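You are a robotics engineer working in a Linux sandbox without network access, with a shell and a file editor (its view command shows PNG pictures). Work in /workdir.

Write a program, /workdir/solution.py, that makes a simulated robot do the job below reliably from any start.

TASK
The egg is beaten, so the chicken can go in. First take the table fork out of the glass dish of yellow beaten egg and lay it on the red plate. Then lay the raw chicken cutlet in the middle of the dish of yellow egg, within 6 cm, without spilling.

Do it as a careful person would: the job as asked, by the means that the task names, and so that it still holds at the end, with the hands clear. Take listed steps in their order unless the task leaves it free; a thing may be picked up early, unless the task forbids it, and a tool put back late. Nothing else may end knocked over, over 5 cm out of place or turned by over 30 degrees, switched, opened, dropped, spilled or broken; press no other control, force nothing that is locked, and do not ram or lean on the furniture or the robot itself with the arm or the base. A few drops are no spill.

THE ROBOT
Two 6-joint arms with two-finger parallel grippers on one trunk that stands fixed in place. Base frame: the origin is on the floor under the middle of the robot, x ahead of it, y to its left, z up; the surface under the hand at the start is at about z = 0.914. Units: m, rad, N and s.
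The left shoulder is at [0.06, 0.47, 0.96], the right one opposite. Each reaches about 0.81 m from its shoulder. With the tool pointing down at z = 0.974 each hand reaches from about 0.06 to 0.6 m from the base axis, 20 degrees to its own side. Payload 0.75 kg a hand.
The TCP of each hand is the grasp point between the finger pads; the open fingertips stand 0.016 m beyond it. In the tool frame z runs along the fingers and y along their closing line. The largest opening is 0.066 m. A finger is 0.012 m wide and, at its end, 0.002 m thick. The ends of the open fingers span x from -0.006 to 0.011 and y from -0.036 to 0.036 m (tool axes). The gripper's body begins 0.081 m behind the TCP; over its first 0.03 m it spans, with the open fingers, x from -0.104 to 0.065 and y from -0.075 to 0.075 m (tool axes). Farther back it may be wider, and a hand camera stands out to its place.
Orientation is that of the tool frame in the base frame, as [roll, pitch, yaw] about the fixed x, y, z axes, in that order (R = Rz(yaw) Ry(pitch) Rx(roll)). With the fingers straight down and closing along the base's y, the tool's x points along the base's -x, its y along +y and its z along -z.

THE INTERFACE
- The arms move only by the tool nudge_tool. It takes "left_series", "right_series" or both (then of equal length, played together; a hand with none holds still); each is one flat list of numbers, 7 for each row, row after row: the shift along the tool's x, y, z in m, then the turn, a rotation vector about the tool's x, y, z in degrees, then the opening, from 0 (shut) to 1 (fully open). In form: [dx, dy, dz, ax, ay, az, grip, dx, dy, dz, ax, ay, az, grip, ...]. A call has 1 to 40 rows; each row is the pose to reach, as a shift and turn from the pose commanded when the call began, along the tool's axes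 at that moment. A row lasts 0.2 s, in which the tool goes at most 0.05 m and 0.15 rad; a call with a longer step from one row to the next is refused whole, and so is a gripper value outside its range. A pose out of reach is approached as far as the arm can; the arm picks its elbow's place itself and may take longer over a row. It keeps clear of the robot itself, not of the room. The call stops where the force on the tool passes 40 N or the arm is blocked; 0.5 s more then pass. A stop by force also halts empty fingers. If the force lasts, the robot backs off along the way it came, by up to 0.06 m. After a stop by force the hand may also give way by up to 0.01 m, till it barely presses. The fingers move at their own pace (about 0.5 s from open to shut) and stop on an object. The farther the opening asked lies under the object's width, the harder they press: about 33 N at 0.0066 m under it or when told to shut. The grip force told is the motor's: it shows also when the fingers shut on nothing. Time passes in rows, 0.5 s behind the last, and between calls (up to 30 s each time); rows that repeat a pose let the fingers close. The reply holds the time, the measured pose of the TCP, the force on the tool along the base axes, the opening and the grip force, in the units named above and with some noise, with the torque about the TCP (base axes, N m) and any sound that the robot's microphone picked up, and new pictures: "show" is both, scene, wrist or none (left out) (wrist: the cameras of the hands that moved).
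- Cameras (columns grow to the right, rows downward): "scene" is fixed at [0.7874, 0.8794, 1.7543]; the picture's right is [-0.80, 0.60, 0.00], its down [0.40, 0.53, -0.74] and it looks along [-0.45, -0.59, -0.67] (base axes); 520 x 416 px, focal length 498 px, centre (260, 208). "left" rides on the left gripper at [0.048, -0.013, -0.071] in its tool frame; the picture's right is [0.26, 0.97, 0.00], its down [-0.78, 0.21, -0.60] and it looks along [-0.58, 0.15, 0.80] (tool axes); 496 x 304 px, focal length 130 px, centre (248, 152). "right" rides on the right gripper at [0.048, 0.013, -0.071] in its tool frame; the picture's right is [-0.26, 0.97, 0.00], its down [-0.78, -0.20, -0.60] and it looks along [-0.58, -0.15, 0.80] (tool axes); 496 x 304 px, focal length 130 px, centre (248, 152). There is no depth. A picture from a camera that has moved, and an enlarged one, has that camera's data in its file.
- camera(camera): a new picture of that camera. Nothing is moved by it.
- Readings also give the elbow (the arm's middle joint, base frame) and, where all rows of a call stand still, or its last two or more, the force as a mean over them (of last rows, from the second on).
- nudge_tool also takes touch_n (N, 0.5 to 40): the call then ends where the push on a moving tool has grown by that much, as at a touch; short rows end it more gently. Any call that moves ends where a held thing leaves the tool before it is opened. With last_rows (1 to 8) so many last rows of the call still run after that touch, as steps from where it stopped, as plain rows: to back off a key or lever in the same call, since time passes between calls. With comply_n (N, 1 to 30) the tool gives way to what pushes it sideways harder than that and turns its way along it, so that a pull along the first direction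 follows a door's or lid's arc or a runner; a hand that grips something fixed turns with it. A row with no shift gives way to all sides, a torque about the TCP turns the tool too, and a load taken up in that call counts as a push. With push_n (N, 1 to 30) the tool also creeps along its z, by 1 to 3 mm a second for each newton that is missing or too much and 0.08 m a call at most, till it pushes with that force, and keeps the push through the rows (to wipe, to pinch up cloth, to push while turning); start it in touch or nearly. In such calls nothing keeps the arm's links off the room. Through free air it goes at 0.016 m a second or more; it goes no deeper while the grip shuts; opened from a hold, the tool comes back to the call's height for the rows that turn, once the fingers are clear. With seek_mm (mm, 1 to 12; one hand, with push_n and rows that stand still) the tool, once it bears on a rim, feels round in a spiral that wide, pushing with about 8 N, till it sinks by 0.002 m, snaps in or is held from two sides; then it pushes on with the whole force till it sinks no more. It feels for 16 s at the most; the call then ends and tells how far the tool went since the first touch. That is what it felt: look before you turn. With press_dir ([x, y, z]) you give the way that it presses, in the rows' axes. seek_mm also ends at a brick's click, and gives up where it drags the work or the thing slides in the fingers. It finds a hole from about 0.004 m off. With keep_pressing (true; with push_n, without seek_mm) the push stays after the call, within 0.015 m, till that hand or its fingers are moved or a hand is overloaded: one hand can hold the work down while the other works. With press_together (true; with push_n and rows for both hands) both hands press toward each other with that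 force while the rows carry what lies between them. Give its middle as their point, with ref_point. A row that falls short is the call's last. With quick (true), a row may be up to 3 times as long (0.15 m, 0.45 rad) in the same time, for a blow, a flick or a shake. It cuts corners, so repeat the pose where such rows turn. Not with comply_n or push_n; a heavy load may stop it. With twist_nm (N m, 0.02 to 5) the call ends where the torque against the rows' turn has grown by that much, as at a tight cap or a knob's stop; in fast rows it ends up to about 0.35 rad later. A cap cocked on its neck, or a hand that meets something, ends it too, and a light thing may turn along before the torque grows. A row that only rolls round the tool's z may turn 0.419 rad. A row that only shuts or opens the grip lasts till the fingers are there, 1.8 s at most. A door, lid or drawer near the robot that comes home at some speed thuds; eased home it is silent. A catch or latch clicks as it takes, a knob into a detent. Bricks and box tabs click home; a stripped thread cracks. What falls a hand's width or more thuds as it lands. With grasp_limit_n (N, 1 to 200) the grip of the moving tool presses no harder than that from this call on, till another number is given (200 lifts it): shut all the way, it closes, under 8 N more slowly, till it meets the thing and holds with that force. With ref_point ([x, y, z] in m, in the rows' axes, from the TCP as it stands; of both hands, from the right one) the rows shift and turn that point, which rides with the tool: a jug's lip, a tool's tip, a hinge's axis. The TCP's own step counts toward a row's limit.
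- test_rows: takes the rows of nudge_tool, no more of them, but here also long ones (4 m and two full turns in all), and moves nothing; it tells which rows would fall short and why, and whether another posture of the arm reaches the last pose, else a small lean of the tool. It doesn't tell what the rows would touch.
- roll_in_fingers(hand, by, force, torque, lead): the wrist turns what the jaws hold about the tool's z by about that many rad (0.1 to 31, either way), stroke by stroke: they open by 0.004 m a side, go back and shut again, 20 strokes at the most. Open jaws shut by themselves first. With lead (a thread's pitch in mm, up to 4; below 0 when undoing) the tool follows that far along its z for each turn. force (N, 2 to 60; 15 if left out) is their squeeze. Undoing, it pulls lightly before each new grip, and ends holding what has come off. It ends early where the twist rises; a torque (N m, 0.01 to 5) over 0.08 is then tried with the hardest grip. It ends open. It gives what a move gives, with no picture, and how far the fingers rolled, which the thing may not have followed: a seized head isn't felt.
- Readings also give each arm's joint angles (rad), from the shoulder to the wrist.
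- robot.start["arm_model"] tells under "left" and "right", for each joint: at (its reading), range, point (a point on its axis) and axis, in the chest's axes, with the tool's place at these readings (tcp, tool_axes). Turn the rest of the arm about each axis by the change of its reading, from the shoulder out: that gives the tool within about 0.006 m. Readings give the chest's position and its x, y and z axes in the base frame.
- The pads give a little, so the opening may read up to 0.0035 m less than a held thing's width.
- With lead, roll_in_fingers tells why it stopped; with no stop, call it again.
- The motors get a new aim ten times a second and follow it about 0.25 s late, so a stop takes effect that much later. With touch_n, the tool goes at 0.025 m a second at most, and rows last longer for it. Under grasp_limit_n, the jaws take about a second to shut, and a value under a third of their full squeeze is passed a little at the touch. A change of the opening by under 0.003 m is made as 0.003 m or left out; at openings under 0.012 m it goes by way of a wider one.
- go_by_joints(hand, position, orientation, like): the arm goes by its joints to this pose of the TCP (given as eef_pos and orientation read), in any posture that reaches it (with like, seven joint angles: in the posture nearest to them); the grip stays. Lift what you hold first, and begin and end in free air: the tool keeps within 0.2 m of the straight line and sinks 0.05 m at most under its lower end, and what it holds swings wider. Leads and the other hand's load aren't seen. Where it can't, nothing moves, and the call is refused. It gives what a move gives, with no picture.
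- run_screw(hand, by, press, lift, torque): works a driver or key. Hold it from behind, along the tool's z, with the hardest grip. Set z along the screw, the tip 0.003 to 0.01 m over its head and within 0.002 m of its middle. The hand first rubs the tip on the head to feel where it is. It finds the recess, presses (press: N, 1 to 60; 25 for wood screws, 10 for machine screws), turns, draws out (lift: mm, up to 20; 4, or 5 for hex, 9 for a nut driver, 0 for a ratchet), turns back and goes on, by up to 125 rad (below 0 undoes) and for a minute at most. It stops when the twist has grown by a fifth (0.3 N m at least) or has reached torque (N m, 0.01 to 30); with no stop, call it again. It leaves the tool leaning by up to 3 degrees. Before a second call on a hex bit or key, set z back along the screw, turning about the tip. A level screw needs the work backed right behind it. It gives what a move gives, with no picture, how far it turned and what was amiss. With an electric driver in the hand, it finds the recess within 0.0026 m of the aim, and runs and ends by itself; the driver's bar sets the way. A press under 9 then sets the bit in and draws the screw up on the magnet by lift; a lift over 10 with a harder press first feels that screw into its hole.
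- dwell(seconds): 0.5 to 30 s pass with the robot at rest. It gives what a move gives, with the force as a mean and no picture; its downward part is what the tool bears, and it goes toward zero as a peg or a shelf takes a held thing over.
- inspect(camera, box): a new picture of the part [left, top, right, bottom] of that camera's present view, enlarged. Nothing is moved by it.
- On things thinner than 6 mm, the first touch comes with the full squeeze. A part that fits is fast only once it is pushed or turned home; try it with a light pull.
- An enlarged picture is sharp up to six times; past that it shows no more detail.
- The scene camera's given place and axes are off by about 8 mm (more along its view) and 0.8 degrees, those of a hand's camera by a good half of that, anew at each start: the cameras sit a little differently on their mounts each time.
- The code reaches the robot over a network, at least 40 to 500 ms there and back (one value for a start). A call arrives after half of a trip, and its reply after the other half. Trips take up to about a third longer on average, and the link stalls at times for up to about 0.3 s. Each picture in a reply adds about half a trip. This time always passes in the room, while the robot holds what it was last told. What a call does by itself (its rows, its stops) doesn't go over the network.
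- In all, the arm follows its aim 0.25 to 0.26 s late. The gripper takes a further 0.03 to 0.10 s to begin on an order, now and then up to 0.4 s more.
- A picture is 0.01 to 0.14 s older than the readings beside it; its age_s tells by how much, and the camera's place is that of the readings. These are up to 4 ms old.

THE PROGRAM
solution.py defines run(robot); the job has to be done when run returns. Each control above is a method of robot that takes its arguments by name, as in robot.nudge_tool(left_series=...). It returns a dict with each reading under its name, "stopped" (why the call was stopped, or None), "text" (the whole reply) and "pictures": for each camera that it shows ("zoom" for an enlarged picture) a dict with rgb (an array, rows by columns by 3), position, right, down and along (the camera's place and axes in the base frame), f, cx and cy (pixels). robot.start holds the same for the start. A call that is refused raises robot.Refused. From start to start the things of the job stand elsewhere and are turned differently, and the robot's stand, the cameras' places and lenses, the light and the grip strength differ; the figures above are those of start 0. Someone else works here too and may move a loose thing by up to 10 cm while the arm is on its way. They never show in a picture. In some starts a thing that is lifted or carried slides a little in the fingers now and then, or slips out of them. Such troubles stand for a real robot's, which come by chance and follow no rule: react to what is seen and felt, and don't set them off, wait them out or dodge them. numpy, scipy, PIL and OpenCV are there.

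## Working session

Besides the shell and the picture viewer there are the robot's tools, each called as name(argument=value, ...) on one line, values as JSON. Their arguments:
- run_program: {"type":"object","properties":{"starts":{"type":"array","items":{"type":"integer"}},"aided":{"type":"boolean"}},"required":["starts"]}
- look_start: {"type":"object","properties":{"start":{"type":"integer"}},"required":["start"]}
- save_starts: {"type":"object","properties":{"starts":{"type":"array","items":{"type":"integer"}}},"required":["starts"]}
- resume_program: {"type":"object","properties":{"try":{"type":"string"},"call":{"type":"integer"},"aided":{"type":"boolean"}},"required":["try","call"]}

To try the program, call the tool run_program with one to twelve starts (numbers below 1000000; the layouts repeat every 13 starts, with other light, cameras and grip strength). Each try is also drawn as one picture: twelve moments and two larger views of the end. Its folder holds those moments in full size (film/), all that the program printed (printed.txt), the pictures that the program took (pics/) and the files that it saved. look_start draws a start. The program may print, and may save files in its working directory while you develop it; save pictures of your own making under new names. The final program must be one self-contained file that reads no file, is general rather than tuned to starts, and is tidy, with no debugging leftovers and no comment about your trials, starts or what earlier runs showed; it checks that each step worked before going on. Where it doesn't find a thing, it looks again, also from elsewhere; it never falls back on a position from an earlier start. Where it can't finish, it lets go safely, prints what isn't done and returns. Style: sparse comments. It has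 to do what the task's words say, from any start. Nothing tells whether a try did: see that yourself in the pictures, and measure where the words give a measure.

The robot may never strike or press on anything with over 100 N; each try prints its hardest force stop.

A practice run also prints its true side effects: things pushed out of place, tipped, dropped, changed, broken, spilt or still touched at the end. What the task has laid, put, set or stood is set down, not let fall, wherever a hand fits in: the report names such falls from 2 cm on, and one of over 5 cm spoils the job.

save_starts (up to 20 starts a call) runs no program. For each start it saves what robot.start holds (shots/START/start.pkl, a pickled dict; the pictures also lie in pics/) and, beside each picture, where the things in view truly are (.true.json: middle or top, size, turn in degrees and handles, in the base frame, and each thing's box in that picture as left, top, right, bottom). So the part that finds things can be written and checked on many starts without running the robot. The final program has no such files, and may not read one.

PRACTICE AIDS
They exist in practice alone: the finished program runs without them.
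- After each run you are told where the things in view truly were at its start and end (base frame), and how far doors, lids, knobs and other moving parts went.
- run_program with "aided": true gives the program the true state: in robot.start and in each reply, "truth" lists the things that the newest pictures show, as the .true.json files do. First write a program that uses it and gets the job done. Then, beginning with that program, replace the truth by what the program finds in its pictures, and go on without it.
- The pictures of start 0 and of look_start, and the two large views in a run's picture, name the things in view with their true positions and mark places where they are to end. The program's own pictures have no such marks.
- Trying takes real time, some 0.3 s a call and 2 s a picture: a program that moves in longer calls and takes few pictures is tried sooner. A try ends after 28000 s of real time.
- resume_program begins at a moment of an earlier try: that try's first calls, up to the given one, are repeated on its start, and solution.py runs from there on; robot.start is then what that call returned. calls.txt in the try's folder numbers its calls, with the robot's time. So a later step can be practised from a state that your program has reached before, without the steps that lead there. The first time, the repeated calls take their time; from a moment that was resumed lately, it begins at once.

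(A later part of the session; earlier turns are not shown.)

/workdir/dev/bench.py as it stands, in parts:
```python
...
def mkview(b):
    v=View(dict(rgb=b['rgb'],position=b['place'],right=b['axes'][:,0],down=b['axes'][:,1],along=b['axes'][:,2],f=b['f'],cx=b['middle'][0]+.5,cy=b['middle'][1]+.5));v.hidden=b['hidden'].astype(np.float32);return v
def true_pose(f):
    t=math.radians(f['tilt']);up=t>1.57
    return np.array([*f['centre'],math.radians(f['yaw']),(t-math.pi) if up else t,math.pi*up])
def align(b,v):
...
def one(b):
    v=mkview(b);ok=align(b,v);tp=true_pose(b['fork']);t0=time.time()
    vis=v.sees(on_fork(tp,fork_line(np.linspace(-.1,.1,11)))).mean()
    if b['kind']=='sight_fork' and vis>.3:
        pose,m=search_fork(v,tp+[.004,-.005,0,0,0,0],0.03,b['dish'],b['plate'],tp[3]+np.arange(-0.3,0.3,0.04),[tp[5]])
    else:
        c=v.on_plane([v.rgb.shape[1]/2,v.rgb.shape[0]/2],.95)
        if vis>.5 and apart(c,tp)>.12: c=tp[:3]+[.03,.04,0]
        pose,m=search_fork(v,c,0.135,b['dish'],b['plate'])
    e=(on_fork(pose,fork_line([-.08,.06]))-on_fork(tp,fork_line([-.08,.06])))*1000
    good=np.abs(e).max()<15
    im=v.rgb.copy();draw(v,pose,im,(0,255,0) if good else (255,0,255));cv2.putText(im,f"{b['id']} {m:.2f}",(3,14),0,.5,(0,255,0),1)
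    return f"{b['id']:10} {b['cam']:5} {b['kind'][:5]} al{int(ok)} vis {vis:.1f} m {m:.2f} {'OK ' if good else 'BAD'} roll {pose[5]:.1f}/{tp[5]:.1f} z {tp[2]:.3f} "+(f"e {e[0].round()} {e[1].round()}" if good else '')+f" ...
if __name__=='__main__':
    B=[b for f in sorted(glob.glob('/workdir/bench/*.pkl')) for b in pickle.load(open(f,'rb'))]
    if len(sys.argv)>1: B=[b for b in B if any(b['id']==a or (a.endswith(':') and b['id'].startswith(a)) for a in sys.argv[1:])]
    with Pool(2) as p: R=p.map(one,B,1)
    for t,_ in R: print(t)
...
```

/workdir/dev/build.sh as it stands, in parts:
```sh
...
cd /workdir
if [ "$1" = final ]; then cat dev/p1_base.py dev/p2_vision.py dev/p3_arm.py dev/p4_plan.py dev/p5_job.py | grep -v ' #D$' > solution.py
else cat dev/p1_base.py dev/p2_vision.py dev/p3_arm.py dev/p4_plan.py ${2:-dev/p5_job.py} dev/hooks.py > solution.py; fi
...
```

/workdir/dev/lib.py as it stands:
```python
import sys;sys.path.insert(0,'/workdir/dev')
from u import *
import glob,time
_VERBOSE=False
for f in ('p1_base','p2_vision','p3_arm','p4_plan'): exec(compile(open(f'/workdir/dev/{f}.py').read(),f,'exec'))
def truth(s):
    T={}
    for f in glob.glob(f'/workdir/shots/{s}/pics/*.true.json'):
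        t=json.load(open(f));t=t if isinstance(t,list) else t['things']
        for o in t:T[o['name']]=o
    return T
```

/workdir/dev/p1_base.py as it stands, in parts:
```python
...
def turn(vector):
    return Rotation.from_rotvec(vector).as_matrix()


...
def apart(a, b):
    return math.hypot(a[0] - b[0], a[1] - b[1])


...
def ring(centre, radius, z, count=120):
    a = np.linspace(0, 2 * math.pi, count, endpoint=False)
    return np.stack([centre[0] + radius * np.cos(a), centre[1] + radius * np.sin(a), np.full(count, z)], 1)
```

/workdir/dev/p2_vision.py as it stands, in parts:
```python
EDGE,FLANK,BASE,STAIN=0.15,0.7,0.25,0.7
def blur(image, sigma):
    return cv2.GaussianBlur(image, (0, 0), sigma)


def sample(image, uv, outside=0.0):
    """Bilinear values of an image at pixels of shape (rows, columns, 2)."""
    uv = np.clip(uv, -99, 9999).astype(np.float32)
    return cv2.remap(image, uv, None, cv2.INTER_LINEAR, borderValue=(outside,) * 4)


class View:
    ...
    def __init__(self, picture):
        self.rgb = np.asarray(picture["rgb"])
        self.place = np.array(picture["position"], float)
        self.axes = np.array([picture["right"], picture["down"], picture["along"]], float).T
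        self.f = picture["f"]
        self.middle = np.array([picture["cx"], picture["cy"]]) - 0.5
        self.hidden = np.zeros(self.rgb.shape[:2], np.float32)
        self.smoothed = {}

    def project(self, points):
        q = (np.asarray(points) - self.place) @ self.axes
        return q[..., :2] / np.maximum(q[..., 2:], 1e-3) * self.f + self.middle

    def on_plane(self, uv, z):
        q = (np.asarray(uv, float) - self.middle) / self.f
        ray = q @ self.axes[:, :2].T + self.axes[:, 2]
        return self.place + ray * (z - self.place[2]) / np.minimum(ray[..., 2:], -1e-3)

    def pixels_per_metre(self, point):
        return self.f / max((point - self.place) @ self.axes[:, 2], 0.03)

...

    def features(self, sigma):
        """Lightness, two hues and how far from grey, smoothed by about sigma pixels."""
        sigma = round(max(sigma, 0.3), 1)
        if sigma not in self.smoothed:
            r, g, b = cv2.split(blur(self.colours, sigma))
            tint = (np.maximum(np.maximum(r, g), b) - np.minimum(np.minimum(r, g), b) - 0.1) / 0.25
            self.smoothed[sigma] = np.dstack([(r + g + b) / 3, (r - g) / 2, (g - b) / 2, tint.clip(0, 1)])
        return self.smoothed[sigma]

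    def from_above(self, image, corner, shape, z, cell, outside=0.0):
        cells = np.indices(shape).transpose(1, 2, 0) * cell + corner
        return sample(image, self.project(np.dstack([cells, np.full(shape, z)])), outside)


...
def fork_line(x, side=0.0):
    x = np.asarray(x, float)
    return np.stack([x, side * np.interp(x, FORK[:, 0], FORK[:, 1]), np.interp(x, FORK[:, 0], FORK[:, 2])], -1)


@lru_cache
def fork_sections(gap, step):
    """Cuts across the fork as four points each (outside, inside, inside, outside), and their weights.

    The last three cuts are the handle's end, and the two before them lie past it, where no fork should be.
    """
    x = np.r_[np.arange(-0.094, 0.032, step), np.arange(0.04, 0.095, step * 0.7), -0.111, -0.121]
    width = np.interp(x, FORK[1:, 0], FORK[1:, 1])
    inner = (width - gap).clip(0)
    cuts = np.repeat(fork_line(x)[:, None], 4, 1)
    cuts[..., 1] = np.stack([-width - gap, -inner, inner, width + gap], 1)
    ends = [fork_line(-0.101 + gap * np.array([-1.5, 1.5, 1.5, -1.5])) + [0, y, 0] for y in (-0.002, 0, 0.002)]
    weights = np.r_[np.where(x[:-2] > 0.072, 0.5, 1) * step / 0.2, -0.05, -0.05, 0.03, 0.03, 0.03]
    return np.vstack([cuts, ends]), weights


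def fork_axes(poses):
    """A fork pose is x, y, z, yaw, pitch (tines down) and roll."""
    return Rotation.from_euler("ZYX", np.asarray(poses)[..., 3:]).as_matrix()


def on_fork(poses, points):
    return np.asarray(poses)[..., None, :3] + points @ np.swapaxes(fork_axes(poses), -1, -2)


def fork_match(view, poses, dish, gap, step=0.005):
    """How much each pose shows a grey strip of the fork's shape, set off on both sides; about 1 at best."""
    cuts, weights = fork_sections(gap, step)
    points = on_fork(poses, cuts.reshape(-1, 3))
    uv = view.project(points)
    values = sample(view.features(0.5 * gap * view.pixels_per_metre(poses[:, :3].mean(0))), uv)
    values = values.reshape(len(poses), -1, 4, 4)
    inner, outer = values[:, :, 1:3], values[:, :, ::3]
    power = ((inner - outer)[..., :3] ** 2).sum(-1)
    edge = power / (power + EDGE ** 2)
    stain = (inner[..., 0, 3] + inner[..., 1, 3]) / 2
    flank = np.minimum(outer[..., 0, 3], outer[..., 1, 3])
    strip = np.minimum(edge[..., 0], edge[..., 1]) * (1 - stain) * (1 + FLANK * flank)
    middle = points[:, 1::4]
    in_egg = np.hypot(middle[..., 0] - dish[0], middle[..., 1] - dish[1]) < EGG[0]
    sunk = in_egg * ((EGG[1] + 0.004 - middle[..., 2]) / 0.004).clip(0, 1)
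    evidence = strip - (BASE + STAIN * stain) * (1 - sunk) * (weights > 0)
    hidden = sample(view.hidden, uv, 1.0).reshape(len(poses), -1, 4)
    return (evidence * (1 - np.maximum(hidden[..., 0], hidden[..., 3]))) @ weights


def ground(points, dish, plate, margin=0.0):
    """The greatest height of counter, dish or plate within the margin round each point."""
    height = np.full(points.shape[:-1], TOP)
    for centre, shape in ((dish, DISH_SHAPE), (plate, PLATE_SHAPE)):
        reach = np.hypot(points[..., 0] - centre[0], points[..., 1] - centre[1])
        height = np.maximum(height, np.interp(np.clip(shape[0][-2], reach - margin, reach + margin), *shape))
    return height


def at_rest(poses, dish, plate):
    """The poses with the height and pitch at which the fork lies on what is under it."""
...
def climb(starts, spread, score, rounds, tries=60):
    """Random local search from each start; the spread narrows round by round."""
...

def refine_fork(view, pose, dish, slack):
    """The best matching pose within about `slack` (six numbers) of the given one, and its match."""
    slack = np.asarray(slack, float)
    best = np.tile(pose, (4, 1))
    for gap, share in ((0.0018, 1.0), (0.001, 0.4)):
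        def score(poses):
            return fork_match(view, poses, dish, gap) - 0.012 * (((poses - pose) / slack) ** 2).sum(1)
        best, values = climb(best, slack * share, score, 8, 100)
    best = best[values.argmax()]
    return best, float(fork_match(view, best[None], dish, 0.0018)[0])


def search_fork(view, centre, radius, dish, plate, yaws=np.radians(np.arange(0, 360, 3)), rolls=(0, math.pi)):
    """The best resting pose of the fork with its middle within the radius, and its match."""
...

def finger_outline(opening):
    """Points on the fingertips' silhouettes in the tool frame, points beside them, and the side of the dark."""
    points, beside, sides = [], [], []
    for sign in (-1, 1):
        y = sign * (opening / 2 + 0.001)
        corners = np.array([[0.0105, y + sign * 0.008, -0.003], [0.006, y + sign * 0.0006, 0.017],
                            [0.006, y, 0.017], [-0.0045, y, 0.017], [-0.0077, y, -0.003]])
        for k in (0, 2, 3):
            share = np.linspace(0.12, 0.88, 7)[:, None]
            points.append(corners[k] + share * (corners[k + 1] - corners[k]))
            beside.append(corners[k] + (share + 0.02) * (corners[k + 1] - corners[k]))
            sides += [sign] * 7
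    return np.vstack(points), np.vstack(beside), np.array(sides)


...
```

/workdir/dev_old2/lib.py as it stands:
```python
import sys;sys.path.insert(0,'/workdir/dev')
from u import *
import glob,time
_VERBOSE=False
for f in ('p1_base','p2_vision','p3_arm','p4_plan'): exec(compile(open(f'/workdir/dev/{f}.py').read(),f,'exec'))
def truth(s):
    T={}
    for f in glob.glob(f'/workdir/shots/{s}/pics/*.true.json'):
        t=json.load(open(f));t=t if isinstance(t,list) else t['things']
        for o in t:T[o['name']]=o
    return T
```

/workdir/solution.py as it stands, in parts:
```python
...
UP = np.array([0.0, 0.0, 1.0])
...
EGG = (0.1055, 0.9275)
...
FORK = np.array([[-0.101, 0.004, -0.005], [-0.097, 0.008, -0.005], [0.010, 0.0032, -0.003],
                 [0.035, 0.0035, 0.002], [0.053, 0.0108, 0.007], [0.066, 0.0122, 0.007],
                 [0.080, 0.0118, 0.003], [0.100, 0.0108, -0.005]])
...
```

View /workdir/view/a.png

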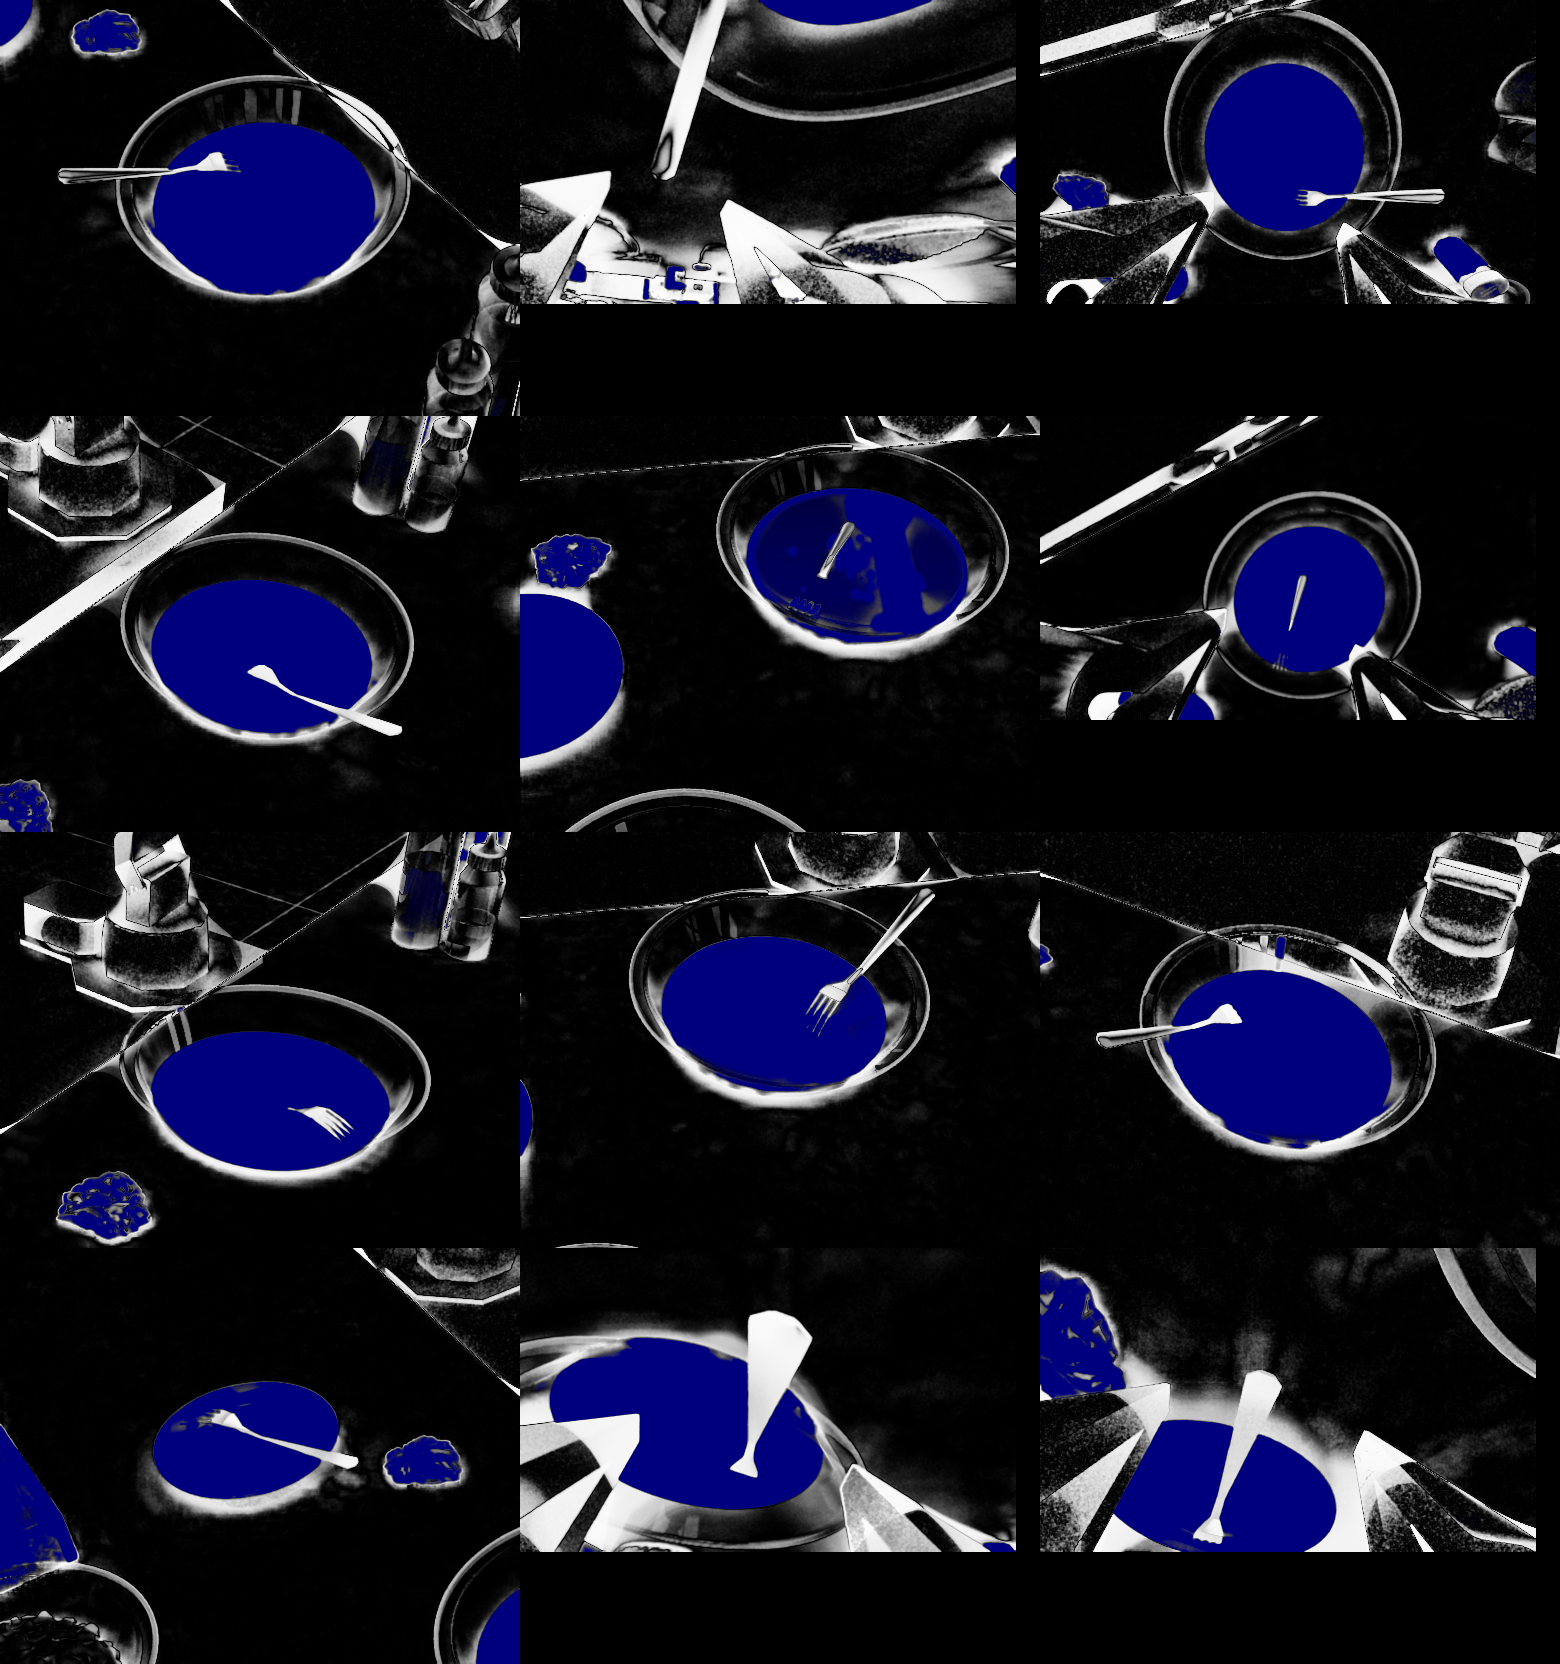

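```bash
cd /workdir; export OMP_NUM_THREADS=1 OPENBLAS_NUM_THREADS=1; python3 - <<'E'
p='dev/p2_vision.py';s=open(p).read()
s=s.replace('EDGE,FLANK,BASE,STAIN=0.15,0.7,0.25,0.7\n','EDGE,FLANK,BASE,STAIN=0.17,0.7,0.25,0.5\n')
a=s.index('    def features');b=s.index('    def from_above')
s=s[:a]+s[b:]
s=s.replace('        self.smoothed = {}\n','')
a=s.index('@lru_cache\ndef fork_sections');b=s.index('def fork_axes')
s=s[:a]+'''@lru_cache
def fork_cuts(gap, step):
    """Cuts across the fork as four points each (outside, inside, inside, outside), their weights and which must show.

    Two cuts lie past the handle, where no fork should be, and three run lengthwise over its end.
    """
    x = np.r_[np.arange(-0.094, 0.032, step), np.arange(0.04, 0.095, step * 0.7), -0.111, -0.121]
    width = np.interp(x, FORK[1:, 0], FORK[1:, 1])
    inner = (width - gap).clip(0)
    cuts = np.repeat(fork_line(x)[:, None], 4, 1)
    cuts[..., 1] = np.stack([-width - gap, -inner, inner, width + gap], 1)
    ends = [fork_line(-0.101 + gap * np.array([-1.5, 1.5, 1.5, -1.5])) + [0, y, 0] for y in (-0.002, 0, 0.002)]
    weights = np.r_[np.full(len(x) - 2, step / 0.2), -0.05, -0.05, 0.03, 0.03, 0.03]
    return np.vstack([cuts, ends]), weights, np.r_[(x > -0.1) & (x < 0.068), 1, 1, 1]


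'''+s[b:]
a=s.index('def fork_match');b=s.index('def ground')
s=s[:a]+s[b:]
a=s.index('def refine_fork');b=s.index('def finger_outline')
s=s[:a]+'''class ForkFinder:
    """Looks for the fork's shape among the thin grey things of a view; a match is about 1 at best."""

    def __init__(self, view, dish, plate, near):
        self.view, self.dish, self.plate = view, dish, plate
        self.scale = view.pixels_per_metre(near.mean(0))
        size = min(int(0.025 * max(view.pixels_per_metre(point) for point in near)) * 2 + 1, 151)
        behind = cv2.medianBlur(np.ascontiguousarray(view.rgb), size).astype(np.float32)
        power = ((np.log(blur(view.rgb.astype(np.float32), 0.6) + 12) - np.log(behind + 12)) ** 2).mean(-1)
        tint = ((np.ptp(view.colours, axis=-1) - 0.1) / 0.25).clip(0, 1)
        thin = power / (power + EDGE ** 2) * (1 - tint) * ((behind.max(-1) - 60) / 30).clip(0, 1)
        self.maps = np.dstack([thin, tint, view.hidden]).astype(np.float32)
        self.smoothed = lru_cache(lambda gap: blur(self.maps, max(0.45 * gap * self.scale, 0.4)))

    def match(self, poses, gap, step=0.005):
        cuts, weights, needed = fork_cuts(gap, step)
        points = on_fork(poses, cuts.reshape(-1, 3))
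        values = sample(self.smoothed(gap), self.view.project(points), 1.0).reshape(len(poses), -1, 4, 3)
        thin, tint, hidden = values.transpose(3, 2, 0, 1)
        strip = (thin[1] + thin[2]) / 2 - 0.3 * (thin[0] + thin[3]) - 0.4 * np.maximum(thin[0], thin[3])
        strip = strip.clip(0) * (1 + FLANK * np.minimum(tint[0], tint[3]))
        middle = points[:, 1::4]
        in_egg = np.hypot(middle[..., 0] - self.dish[0], middle[..., 1] - self.dish[1]) < EGG[0]
        dry = 1 - in_egg * ((EGG[1] + 0.004 - middle[..., 2]) / 0.004).clip(0, 1)
        evidence = strip - (BASE + STAIN * (tint[1] + tint[2]) / 2) * dry * needed
        return (evidence * (1 - np.maximum(hidden[0], hidden[3]))) @ weights

    def refine(self, pose):
        """The best matching pose close to the given one, and its match."""
        slack = np.array([0.004, 0.004, 0.002, 0.03, 0.02, 0.15])
        best = np.tile(pose, (4, 1))
        for gap, share in ((0.0018, 1.0), (0.001, 0.4)):
            def score(poses):
                return self.match(poses, gap) - 0.012 * (((poses - pose) / slack) ** 2).sum(1)
            best, values = climb(best, slack * share, score, 8, 100)
        best = best[values.argmax()]
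        return best, float(self.match(best[None], 0.0018)[0])

    def search(self, centre, radius, yaws=np.radians(np.arange(0, 360, 3)), rolls=(0, math.pi)):
        """The best resting pose with its middle within the radius, and its match."""
        along, across = np.meshgrid(np.arange(-radius, radius, 0.014), np.arange(-radius, radius, 0.004))
        inside = np.hypot(along, across) < radius
        grid = np.stack([along[inside], across[inside]], 1)
        fits = []
        for roll in rolls:
            seeds = []
            for yaw in yaws:
                poses = np.zeros((len(grid), 6))
                poses[:, :2], poses[:, 3], poses[:, 5] = grid @ turn(yaw * UP)[:2, :2].T + centre[:2], yaw, roll
                poses = at_rest(poses, self.dish, self.plate)
                values = self.match(poses, 0.0035, 0.014)
                seeds += [(values[k], poses[k]) for k in np.argsort(-values)[:4]]
            seeds = [pose for _, pose in sorted(seeds, key=lambda seed: -seed[0])[:50]]
            best, values = climb(seeds, np.array([0.006, 0.006, 0, 0.035, 0, 0]),
                                 lambda poses: self.match(at_rest(poses, self.dish, self.plate), 0.0022, 0.008), 6, 40)
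            fits += [self.refine(pose) for pose in at_rest(best[np.argsort(-values)[:3]], self.dish, self.plate)]
        self.fits = fits #D
        return max(fits, key=lambda fit: fit[1] + 0.03 * math.cos(fit[0][5]))


'''+s[b:]
open(p,'w').write(s)
p='dev/bench.py';s=open(p).read()
s=s.replace("pose,m=search_fork(v,tp+[.004,-.005,0,0,0,0],0.03,b['dish'],b['plate'],tp[3]+np.arange(-0.3,0.3,0.04),[tp[5]])","F=ForkFinder(v,b['dish'],b['plate'],on_fork(tp,fork_line([-.1,.1])));pose,m=F.search(tp+[.004,-.005,0,0,0,0],0.03,tp[3]+np.arange(-0.3,0.3,0.04),[tp[5]])")
s=s.replace("pose,m=search_fork(v,c,0.135,b['dish'],b['plate'])","F=ForkFinder(v,b['dish'],b['plate'],ring(c,.05,.95,4));pose,m=F.search(c,0.135)")
s=s.replace("c=v.on_plane([v.rgb.shape[1]/2,v.rgb.shape[0]/2],.95)\n        if vis>.5 and apart(c,tp)>.12:","c=v.on_plane([v.rgb.shape[1]/2,v.rgb.shape[0]/2],.95)\n        if vis>.5 and apart(c,tp)>.12:")
s=s.replace("""z {tp[2]:.3f} \"""","""z {tp[2]:.3f} up {max([x for p,x in F.fits if p[5]>1.5]+[0]):.2f} at-true {F.refine(tp)[1]:.2f} \"""")
s=s.replace("    with Pool","    else: B=[b for b in B if b['id'] not in SKIP]\n    with Pool").replace("if __name__","SKIP='10:3:28 10:3:29 10:3:34 10:3:35 10:3:63 10:3:71 10:3:73 10:3:76 10:3:78 10:3:83 10:3:88 10:3:93 10:4:26 10:1:73 10:1:75 10:1:77 10:1:98 10:1:156'.split()\nif __name__")
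open(p,'w').write(s)
E
python3 dev/bench.py
```

```text
9:7:7      scene find_ al1 vis 1.0 m 0.37 OK  roll 0.1/0.0 z 0.963 up 0.07 at-true 0.38 e [ 0. -1. -3.] [-1.  1. -0.] 4.0s
9:7:9      left  sight al0 vis 1.0 m 0.55 OK  roll 0.0/0.0 z 0.963 up 0.00 at-true 0.59 e [ 5. 11. -7.] [ 5. 13. -1.] 0.6s
9:7:25     scene find_ al1 vis 1.0 m 0.67 OK  roll 0.0/0.0 z 0.947 up 0.31 at-true 0.67 e [-3.  2. -1.] [-2.  5. -1.] 3.6s
10:0:7     scene find_ al1 vis 1.0 m 0.15 BAD roll 3.2/0.0 z 0.963 up 0.15 at-true 0.18  3.8s
10:0:9     left  sight al0 vis 0.5 m 0.13 OK  roll -0.1/0.0 z 0.963 up 0.00 at-true 0.13 e [-2.  0. -1.] [-4. -5. -1.] 0.6s
10:0:31    scene find_ al1 vis 1.0 m 0.35 OK  roll 0.0/0.0 z 0.953 up 0.31 at-true 0.35 e [-3.  0. -0.] [-4. -1. -1.] 3.4s
10:0:33    left  sight al1 vis 1.0 m 0.66 OK  roll -0.0/0.0 z 0.953 up 0.00 at-true 0.65 e [-2. -2.  2.] [-3.  1. -3.] 0.6s
10:0:45    scene find_ al1 vis 1.0 m 0.34 OK  roll 0.0/0.0 z 0.954 up 0.08 at-true 0.34 e [-4.  1. -1.] [-4. -1. -1.] 3.5s
10:0:47    left  sight al1 vis 1.0 m 0.72 OK  roll 0.1/0.0 z 0.954 up 0.00 at-true 0.71 e [ 1. -3.  3.] [-1.  1. -1.] 0.6s
10:0:64    scene find_ al1 vis 1.0 m 0.40 OK  roll 0.1/0.0 z 0.948 up 0.28 at-true 0.40 e [-2. -3.  0.] [-5. -5. -3.] 3.6s
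10:1:7     scene find_ al1 vis 1.0 m 0.43 OK  roll 0.1/0.0 z 0.963 up 0.46 at-true 0.43 e [ 0.  5. -1.] [-2.  5. -0.] 3.6s
10:1:9     left  find_ al1 vis 1.0 m 0.38 OK  roll 0.2/0.0 z 0.963 up 0.20 at-true 0.39 e [ 5.  1. -2.] [ 2.  1. -2.] 3.5s
10:1:11    left  sight al0 vis 1.0 m 0.88 OK  roll 0.1/0.0 z 0.963 up 0.00 at-true 0.87 e [-0. -1. -0.] [-5. -0. -1.] 0.6s
10:1:29    scene find_ al1 vis 1.0 m 0.54 OK  roll 0.1/0.0 z 0.947 up 0.20 at-true 0.54 e [-2.  3.  1.] [ 0.  5. -2.] 3.6s
10:1:31    left  sight al1 vis 1.0 m 0.94 OK  roll -0.0/0.0 z 0.947 up 0.00 at-true 0.93 e [4. 2. 2.] [ 2. -0. -2.] 0.6s
10:1:33    left  sight al1 vis 1.0 m 0.93 OK  roll -0.0/0.0 z 0.947 up 0.00 at-true 0.92 e [3. 1. 2.] [ 1. -1. -2.] 0.6s
10:1:158   left  sight al1 vis 1.0 m 0.88 OK  roll -0.0/0.0 z 0.947 up 0.00 at-true 0.90 e [3. 2. 0.] [ 2.  1. -0.] 0.6s
10:2:7     scene find_ al1 vis 1.0 m 0.38 OK  roll 0.2/0.0 z 0.963 up 0.26 at-true 0.39 e [-1. -3. -2.] [-1. -3. -2.] 3.5s
10:2:9     left  sight al0 vis 0.5 m 0.30 OK  roll -0.1/0.0 z 0.963 up 0.00 at-true 0.30 e [-1. -8.  2.] [ 3. -3.  0.] 0.6s
10:2:28    scene find_ al1 vis 1.0 m 0.24 OK  roll 0.0/0.0 z 0.947 up 0.09 at-true 0.24 e [-6. -2. -3.] [-6. -2. -3.] 3.7s
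10:3:7     scene find_ al1 vis 1.0 m 0.32 OK  roll -0.1/0.0 z 0.963 up 0.24 at-true 0.33 e [-2.  3. -3.] [-2.  2. -1.] 3.6s
10:3:9     left  sight al1 vis 1.0 m 0.69 OK  roll 0.0/0.0 z 0.963 up 0.00 at-true 0.68 e [-0.  2. -3.] [ 0.  2. -3.] 0.6s
10:3:22    scene find_ al1 vis 1.0 m 0.10 BAD roll 0.2/3.1 z 0.923 up 0.07 at-true 0.29  3.6s
10:3:24    left  find_ al1 vis 0.9 m 0.41 OK  roll 3.1/3.1 z 0.923 up 0.41 at-true 0.43 e [ 3. -2. -1.] [ 4. -1.  5.] 3.8s
10:3:26    scene find_ al1 vis 1.0 m 0.11 BAD roll -0.0/3.1 z 0.923 up 0.11 at-true 0.30  3.7s
10:3:27    scene find_ al1 vis 1.0 m 0.11 BAD roll 0.2/3.1 z 0.923 up 0.06 at-true 0.29  3.6s
10:3:30    scene find_ al1 vis 0.0 m -0.02 BAD roll -0.1/3.1 z 0.923 up 0.00 at-true 0.00  3.6s
10:3:31    scene find_ al1 vis 0.0 m -0.04 BAD roll -0.0/3.1 z 0.923 up 0.00 at-true 0.00  3.7s
10:3:32    scene find_ al1 vis 1.0 m 0.12 BAD roll 0.0/3.1 z 0.923 up 0.17 at-true 0.32  3.6s
10:3:37    left  find_ al1 vis 1.0 m 0.47 OK  roll 3.0/3.1 z 0.923 up 0.47 at-true 0.50 e [ 4.  0. -1.] [ 3. -0.  5.] 3.7s
10:3:39    left  find_ al1 vis 0.6 m 0.27 BAD roll -0.0/3.1 z 0.923 up 0.30 at-true 0.40  3.7s
10:3:41    left  find_ al1 vis 1.0 m 0.31 OK  roll 3.0/3.1 z 0.923 up 0.31 at-true 0.33 e [ 3. -2. -0.] [ 3. -1.  4.] 3.7s
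10:3:43    left  find_ al1 vis 0.8 m 0.55 OK  roll 3.1/3.1 z 0.923 up 0.55 at-true 0.57 e [-2. -1.  6.] [-1.  2.  1.] 3.6s
10:3:46    right find_ al1 vis 0.2 m 0.04 BAD roll 0.0/3.1 z 0.923 up 0.04 at-true 0.01  3.6s
10:3:48    right find_ al1 vis 0.0 m 0.05 BAD roll -0.0/3.1 z 0.923 up 0.04 at-true 0.00  3.5s
10:3:51    left  find_ al1 vis 0.8 m 0.47 OK  roll 3.3/3.1 z 0.923 up 0.47 at-true 0.49 e [-1. -2. -1.] [3. 3. 3.] 3.5s
10:3:53    left  find_ al1 vis 0.4 m 0.02 BAD roll 0.0/3.1 z 0.923 up 0.05 at-true 0.16  3.5s
10:3:56    right find_ al1 vis 0.0 m 0.02 BAD roll 0.0/3.1 z 0.923 up 0.02 at-true 0.00  3.3s
10:3:58    right find_ al0 vis 0.0 m -0.00 BAD roll -0.0/3.1 z 0.923 up 0.01 at-true 0.00  3.5s
10:3:61    scene find_ al1 vis 0.0 m 0.03 BAD roll 0.0/3.1 z 0.923 up 0.03 at-true 0.00  3.7s
10:4:7     scene find_ al1 vis 1.0 m -0.03 BAD roll 0.0/0.0 z 0.963 up 0.00 at-true 0.04  3.5s
10:4:9     left  sight al1 vis 1.0 m 1.02 OK  roll 0.1/0.0 z 0.963 up 0.00 at-true 1.02 e [-1. -0. -3.] [ 0. -1.  0.] 0.6s
10:4:22    scene find_ al1 vis 1.0 m 0.17 BAD roll 3.4/0.0 z 0.927 up 0.17 at-true 0.27  3.5s
10:4:24    scene find_ al1 vis 1.0 m 0.16 BAD roll 3.4/0.0 z 0.927 up 0.16 at-true 0.23  3.7s
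10:5:7     scene find_ al1 vis 1.0 m 0.44 BAD roll 3.0/0.0 z 0.963 up 0.44 at-true 0.31  3.6s
10:5:9     left  sight al1 vis 1.0 m 0.21 OK  roll 0.1/0.0 z 0.963 up 0.00 at-true 0.24 e [-5.  3. -7.] [-7.  2. -2.] 0.5s
10:5:12    scene find_ al1 vis 1.0 m 0.32 OK  roll -0.0/0.0 z 0.963 up 0.38 at-true 0.33 e [ 1.  3. -2.] [ 2.  5. -4.] 3.6s
10:5:29    left  sight al1 vis 0.5 m 0.45 OK  roll 0.2/0.0 z 0.963 up 0.00 at-true 0.45 e [ 7.  8. -0.] [6. 1. 1.] 0.6s
10:5:34    left  sight al1 vis 1.0 m 0.08 BAD roll -0.0/0.0 z 0.963 up 0.00 at-true 0.22  0.6s
11:7:7     scene find_ al1 vis 1.0 m 0.37 OK  roll 0.1/0.0 z 0.963 up 0.07 at-true 0.38 e [ 0. -1. -3.] [-1.  1. -0.] 3.7s
11:7:9     left  sight al0 vis 1.0 m 0.55 OK  roll 0.0/0.0 z 0.963 up 0.00 at-true 0.57 e [ 5. 11. -6.] [ 5. 13. -1.] 0.6s
11:7:30    scene find_ al1 vis 1.0 m 0.44 OK  roll -0.1/0.0 z 0.951 up 0.29 at-true 0.43 e [ 3. -0.  1.] [ 1.  1. -3.] 3.4s
11:7:32    left  sight al1 vis 1.0 m 0.85 OK  roll -0.0/0.0 z 0.951 up 0.00 at-true 0.83 e [ 2. -6.  5.] [-4. -0. -0.] 0.6s
```

```bash
cd /workdir; export OMP_NUM_THREADS=1 OPENBLAS_NUM_THREADS=1; cat > /tmp/v.py <<'E'
exec(open('/workdir/dev/bench.py').read().split("if __name__")[0])
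B={b['id']:b for f in sorted(glob.glob('/workdir/bench/*.pkl')) for b in pickle.load(open(f,'rb'))}
ims=[]
for k in sys.argv[1:]:
    b=B[k];v=mkview(b);align(b,v);tp=true_pose(b['fork'])
    F=ForkFinder(v,b['dish'],b['plate'],on_fork(tp,fork_line([-.1,.1])));p,m=F.refine(tp)
    uv=v.project(on_fork(p,fork_line([-.11,.11])));c=uv.mean(0);h=max(np.abs(uv-c).max()*1.05,50);s=400/(2*h)
    M=np.array([[s,0,200-c[0]*s],[0,s,200-c[1]*s]])
    a=cv2.warpAffine(v.rgb,M,(400,400));t=cv2.warpAffine((np.dstack([F.maps[...,0]]*2+[np.maximum(F.maps[...,0],F.maps[...,1]*.5)])*255).astype(np.uint8),M,(400,400))
    x=np.linspace(-.101,.1,60)
    for side in(-1,1):
        for u in v.project(on_fork(p,fork_line(x,side)))@M[:,:2].T+M[:,2]: cv2.circle(t,tuple(int(round(q)) for q in u),1,(255,0,0),-1)
    cv2.putText(a,f'{k} {m:.2f}',(3,14),0,.5,(0,255,0),1)
    ims+=[a,t]
cv2.imwrite('/workdir/view/a.png',grid(ims,4))
E
cp /tmp/v.py dev/vmap.py; python3 dev/vmap.py 10:4:7 10:5:7 10:0:7 10:0:9 10:5:34 10:2:28
```

```text
(no output)
```

View /workdir/view/a.png

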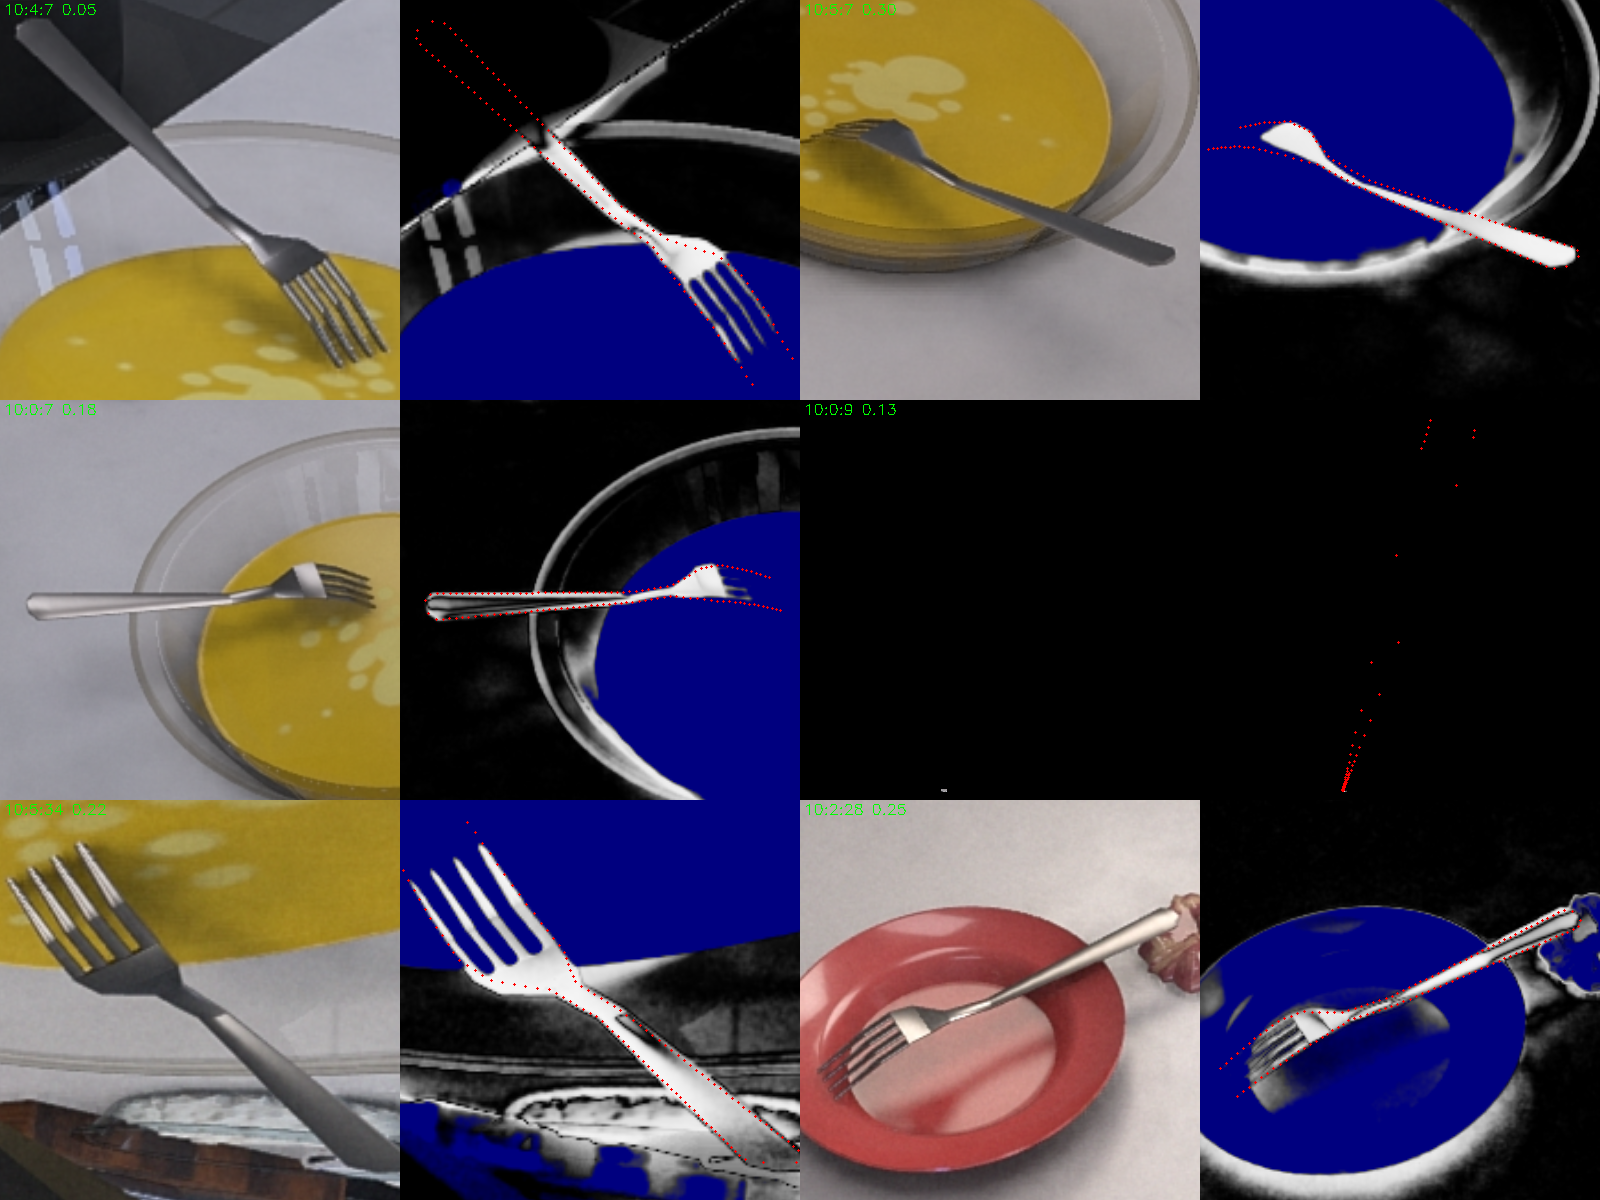

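```bash
cd /workdir; export OMP_NUM_THREADS=1 OPENBLAS_NUM_THREADS=1; python3 - <<'E'
p='dev/p2_vision.py';s=open(p).read()
s=s.replace("""        thin = power / (power + EDGE ** 2) * (1 - tint) * ((behind.max(-1) - 60) / 30).clip(0, 1)
        self.maps = np.dstack([thin, tint, view.hidden]).astype(np.float32)
""","""        gaps = cv2.getStructuringElement(cv2.MORPH_ELLIPSE, (int(0.003 * self.scale) * 2 + 1,) * 2)
        thin = cv2.morphologyEx(power / (power + EDGE ** 2) * (1 - tint), cv2.MORPH_CLOSE, gaps)
        dark = ((90 - behind.max(-1)) / 30).clip(0, 1)
        self.maps = np.dstack([thin, np.minimum(tint, 1 - thin), np.maximum(view.hidden, 0.7 * dark)]).astype(np.float32)
""").replace("(x > -0.1) & (x < 0.068)","(x > -0.1) & (x < 0.056)").replace("fit[1] + 0.03 * math.cos","fit[1] + 0.05 * math.cos")
open(p,'w').write(s)
E
python3 dev/bench.py | cut -c1-120
```

```text
9:7:7      scene find_ al1 vis 1.0 m 0.41 OK  roll 0.1/0.0 z 0.963 up 0.11 at-true 0.42 e [-0. -1. -3.] [-1.  1. -1.] 3.
9:7:9      left  sight al0 vis 1.0 m 0.68 OK  roll 0.1/0.0 z 0.963 up 0.00 at-true 0.77 e [ 6.  8. -4.] [ 4. 12.  1.] 0.
9:7:25     scene find_ al1 vis 1.0 m 0.74 OK  roll 0.0/0.0 z 0.947 up 0.40 at-true 0.75 e [-3.  4. -3.] [-2.  6. -3.] 3.
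10:0:7     scene find_ al1 vis 1.0 m 0.30 OK  roll 0.2/0.0 z 0.963 up 0.13 at-true 0.30 e [-1. -2. -4.] [-1. -1. -2.] 3.
10:0:9     left  sight al0 vis 0.5 m 0.13 OK  roll -0.1/0.0 z 0.963 up 0.00 at-true 0.13 e [-1.  0. -2.] [-3. -5. -1.] 0
10:0:31    scene find_ al1 vis 1.0 m 0.49 OK  roll 0.0/0.0 z 0.953 up 0.28 at-true 0.49 e [-3.  1.  1.] [-3. -1. -1.] 3.
10:0:33    left  sight al1 vis 1.0 m 0.70 OK  roll -0.1/0.0 z 0.953 up 0.00 at-true 0.70 e [-4. -2.  2.] [-4.  1. -1.] 0
10:0:45    scene find_ al1 vis 1.0 m 0.49 OK  roll 0.0/0.0 z 0.954 up 0.15 at-true 0.50 e [-4.  1. -0.] [-4. -1. -2.] 3.
10:0:47    left  sight al1 vis 1.0 m 0.98 OK  roll 0.1/0.0 z 0.954 up 0.00 at-true 0.97 e [ 1. -3.  2.] [-1.  1. -2.] 0.
10:0:64    scene find_ al1 vis 1.0 m 0.45 OK  roll 0.1/0.0 z 0.948 up 0.32 at-true 0.44 e [-2. -3.  0.] [-5. -5. -4.] 3.
10:1:7     scene find_ al1 vis 1.0 m 0.47 OK  roll 0.1/0.0 z 0.963 up 0.52 at-true 0.47 e [ 1.  5. -1.] [-2.  4.  0.] 3.
10:1:9     left  find_ al1 vis 1.0 m 0.49 OK  roll 0.2/0.0 z 0.963 up 0.47 at-true 0.49 e [ 6.  1. -3.] [ 2.  1. -2.] 3.
10:1:11    left  sight al0 vis 1.0 m 0.88 OK  roll 0.1/0.0 z 0.963 up 0.00 at-true 0.89 e [-0. -0. -1.] [-5.  0. -1.] 0.
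10:1:29    scene find_ al1 vis 1.0 m 0.65 OK  roll 0.1/0.0 z 0.947 up 0.30 at-true 0.65 e [-2.  3.  1.] [ 0.  5. -3.] 3.
10:1:31    left  sight al1 vis 1.0 m 0.95 OK  roll -0.0/0.0 z 0.947 up 0.00 at-true 0.95 e [4. 2. 2.] [ 2. -0. -2.] 0.6s
10:1:33    left  sight al1 vis 1.0 m 0.96 OK  roll -0.0/0.0 z 0.947 up 0.00 at-true 0.95 e [3. 1. 2.] [ 1. -1. -2.] 0.6s
10:1:158   left  sight al1 vis 1.0 m 0.89 OK  roll -0.0/0.0 z 0.947 up 0.00 at-true 0.90 e [3. 2. 1.] [ 2.  1. -0.] 0.6s
10:2:7     scene find_ al1 vis 1.0 m 0.43 OK  roll 0.2/0.0 z 0.963 up 0.26 at-true 0.43 e [-1. -3. -3.] [-1. -3. -2.] 3.
10:2:9     left  sight al0 vis 0.5 m 0.30 OK  roll -0.1/0.0 z 0.963 up 0.00 at-true 0.30 e [-1. -8.  2.] [ 3. -3.  0.] 0
10:2:28    scene find_ al1 vis 1.0 m 0.33 OK  roll 0.0/0.0 z 0.947 up 0.14 at-true 0.33 e [-4. -2. -1.] [-5. -4. -4.] 3.
10:3:7     scene find_ al1 vis 1.0 m 0.44 OK  roll -0.1/0.0 z 0.963 up 0.32 at-true 0.42 e [-2.  3. -3.] [-2.  2. -1.] 3
10:3:9     left  sight al1 vis 1.0 m 0.73 OK  roll 0.0/0.0 z 0.963 up 0.00 at-true 0.73 e [-2.  3.  2.] [-1.  4. -1.] 0.
10:3:22    scene find_ al1 vis 1.0 m 0.22 BAD roll 0.2/3.1 z 0.923 up 0.16 at-true 0.34  3.5s
10:3:24    left  find_ al1 vis 0.9 m 0.43 OK  roll 3.1/3.1 z 0.923 up 0.43 at-true 0.44 e [ 3. -2. -2.] [ 4. -1.  6.] 3.
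10:3:26    scene find_ al1 vis 1.0 m 0.24 BAD roll 0.2/3.1 z 0.923 up 0.21 at-true 0.35  3.5s
10:3:27    scene find_ al1 vis 1.0 m 0.21 BAD roll 0.2/3.1 z 0.923 up 0.17 at-true 0.33  3.6s
10:3:30    scene find_ al1 vis 0.0 m 0.03 BAD roll -0.0/3.1 z 0.923 up 0.00 at-true 0.00  3.4s
10:3:31    scene find_ al1 vis 0.0 m 0.01 BAD roll -0.0/3.1 z 0.923 up 0.02 at-true 0.00  3.5s
10:3:32    scene find_ al1 vis 1.0 m 0.30 BAD roll 0.2/3.1 z 0.923 up 0.32 at-true 0.39  3.4s
10:3:37    left  find_ al1 vis 1.0 m 0.49 OK  roll 3.0/3.1 z 0.923 up 0.49 at-true 0.51 e [ 4.  1. -1.] [ 3. -0.  6.] 3.
10:3:39    left  find_ al1 vis 0.6 m 0.28 BAD roll 0.0/3.1 z 0.923 up 0.34 at-true 0.44  3.4s
10:3:41    left  find_ al1 vis 1.0 m 0.32 OK  roll 3.0/3.1 z 0.923 up 0.32 at-true 0.34 e [ 3. -1. -1.] [ 3. -1.  4.] 3.
10:3:43    left  find_ al1 vis 0.8 m 0.58 OK  roll 3.1/3.1 z 0.923 up 0.58 at-true 0.59 e [ 0. -4. -1.] [3. 0. 4.] 3.3s
10:3:46    right find_ al1 vis 0.2 m 0.06 BAD roll 0.1/3.1 z 0.923 up 0.05 at-true 0.01  3.4s
10:3:48    right find_ al1 vis 0.0 m 0.06 BAD roll -0.0/3.1 z 0.923 up 0.06 at-true 0.00  3.3s
10:3:51    left  find_ al1 vis 0.8 m 0.46 OK  roll 3.3/3.1 z 0.923 up 0.46 at-true 0.49 e [ 0. -3. -1.] [4. 3. 3.] 3.4s
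10:3:53    left  find_ al1 vis 0.4 m 0.06 BAD roll -0.0/3.1 z 0.923 up 0.06 at-true 0.16  3.3s
10:3:56    right find_ al1 vis 0.0 m 0.02 BAD roll 0.0/3.1 z 0.923 up 0.03 at-true 0.00  3.4s
10:3:58    right find_ al0 vis 0.0 m 0.00 BAD roll 0.0/3.1 z 0.923 up 0.00 at-true 0.00  3.4s
10:3:61    scene find_ al1 vis 0.0 m 0.03 BAD roll -0.0/3.1 z 0.923 up 0.06 at-true 0.00  3.6s
10:4:7     scene find_ al1 vis 1.0 m 0.27 OK  roll 0.1/0.0 z 0.963 up 0.04 at-true 0.25 e [-7.  1. -3.] [-6.  4. -1.] 3.
10:4:9     left  sight al1 vis 1.0 m 1.05 OK  roll 0.1/0.0 z 0.963 up 0.00 at-true 1.05 e [-1. -0. -3.] [ 0. -1.  0.] 0.
10:4:22    scene find_ al1 vis 1.0 m 0.04 BAD roll 0.1/0.0 z 0.927 up 0.05 at-true 0.30  3.4s
10:4:24    scene find_ al1 vis 1.0 m 0.03 BAD roll 0.0/0.0 z 0.927 up 0.03 at-true 0.29  3.4s
10:5:7     scene find_ al1 vis 1.0 m 0.36 OK  roll -0.1/0.0 z 0.963 up 0.43 at-true 0.35 e [ 1.  2. -2.] [ 2.  4. -3.] 3
10:5:9     left  sight al1 vis 1.0 m 0.21 OK  roll 0.0/0.0 z 0.963 up 0.00 at-true 0.24 e [-6.  2. -8.] [-7.  2. -2.] 0.
10:5:12    scene find_ al1 vis 1.0 m 0.36 OK  roll -0.0/0.0 z 0.963 up 0.37 at-true 0.37 e [ 1.  2. -1.] [ 2.  4. -3.] 3
10:5:29    left  sight al1 vis 0.5 m 0.57 OK  roll 0.2/0.0 z 0.963 up 0.00 at-true 0.56 e [6. 9. 1.] [6. 1. 0.] 0.5s
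10:5:34    left  sight al1 vis 1.0 m 0.19 OK  roll 0.0/0.0 z 0.963 up 0.00 at-true 0.23 e [-7.  4. -9.] [-9.  5. -1.] 0.
11:7:7     scene find_ al1 vis 1.0 m 0.41 OK  roll 0.1/0.0 z 0.963 up 0.11 at-true 0.41 e [-0. -1. -3.] [-1.  1. -1.] 2.
11:7:9     left  sight al0 vis 1.0 m 0.68 OK  roll 0.1/0.0 z 0.963 up 0.00 at-true 0.74 e [ 6.  8. -4.] [ 4. 12.  2.] 0.
11:7:30    scene find_ al1 vis 1.0 m 0.49 OK  roll -0.0/0.0 z 0.951 up 0.29 at-true 0.48 e [ 3. -1.  1.] [ 1.  0. -2.] 2
11:7:32    left  sight al1 vis 1.0 m 1.02 OK  roll -0.0/0.0 z 0.951 up 0.00 at-true 1.03 e [ 3. -5.  3.] [-2.  1. -2.] 0
```

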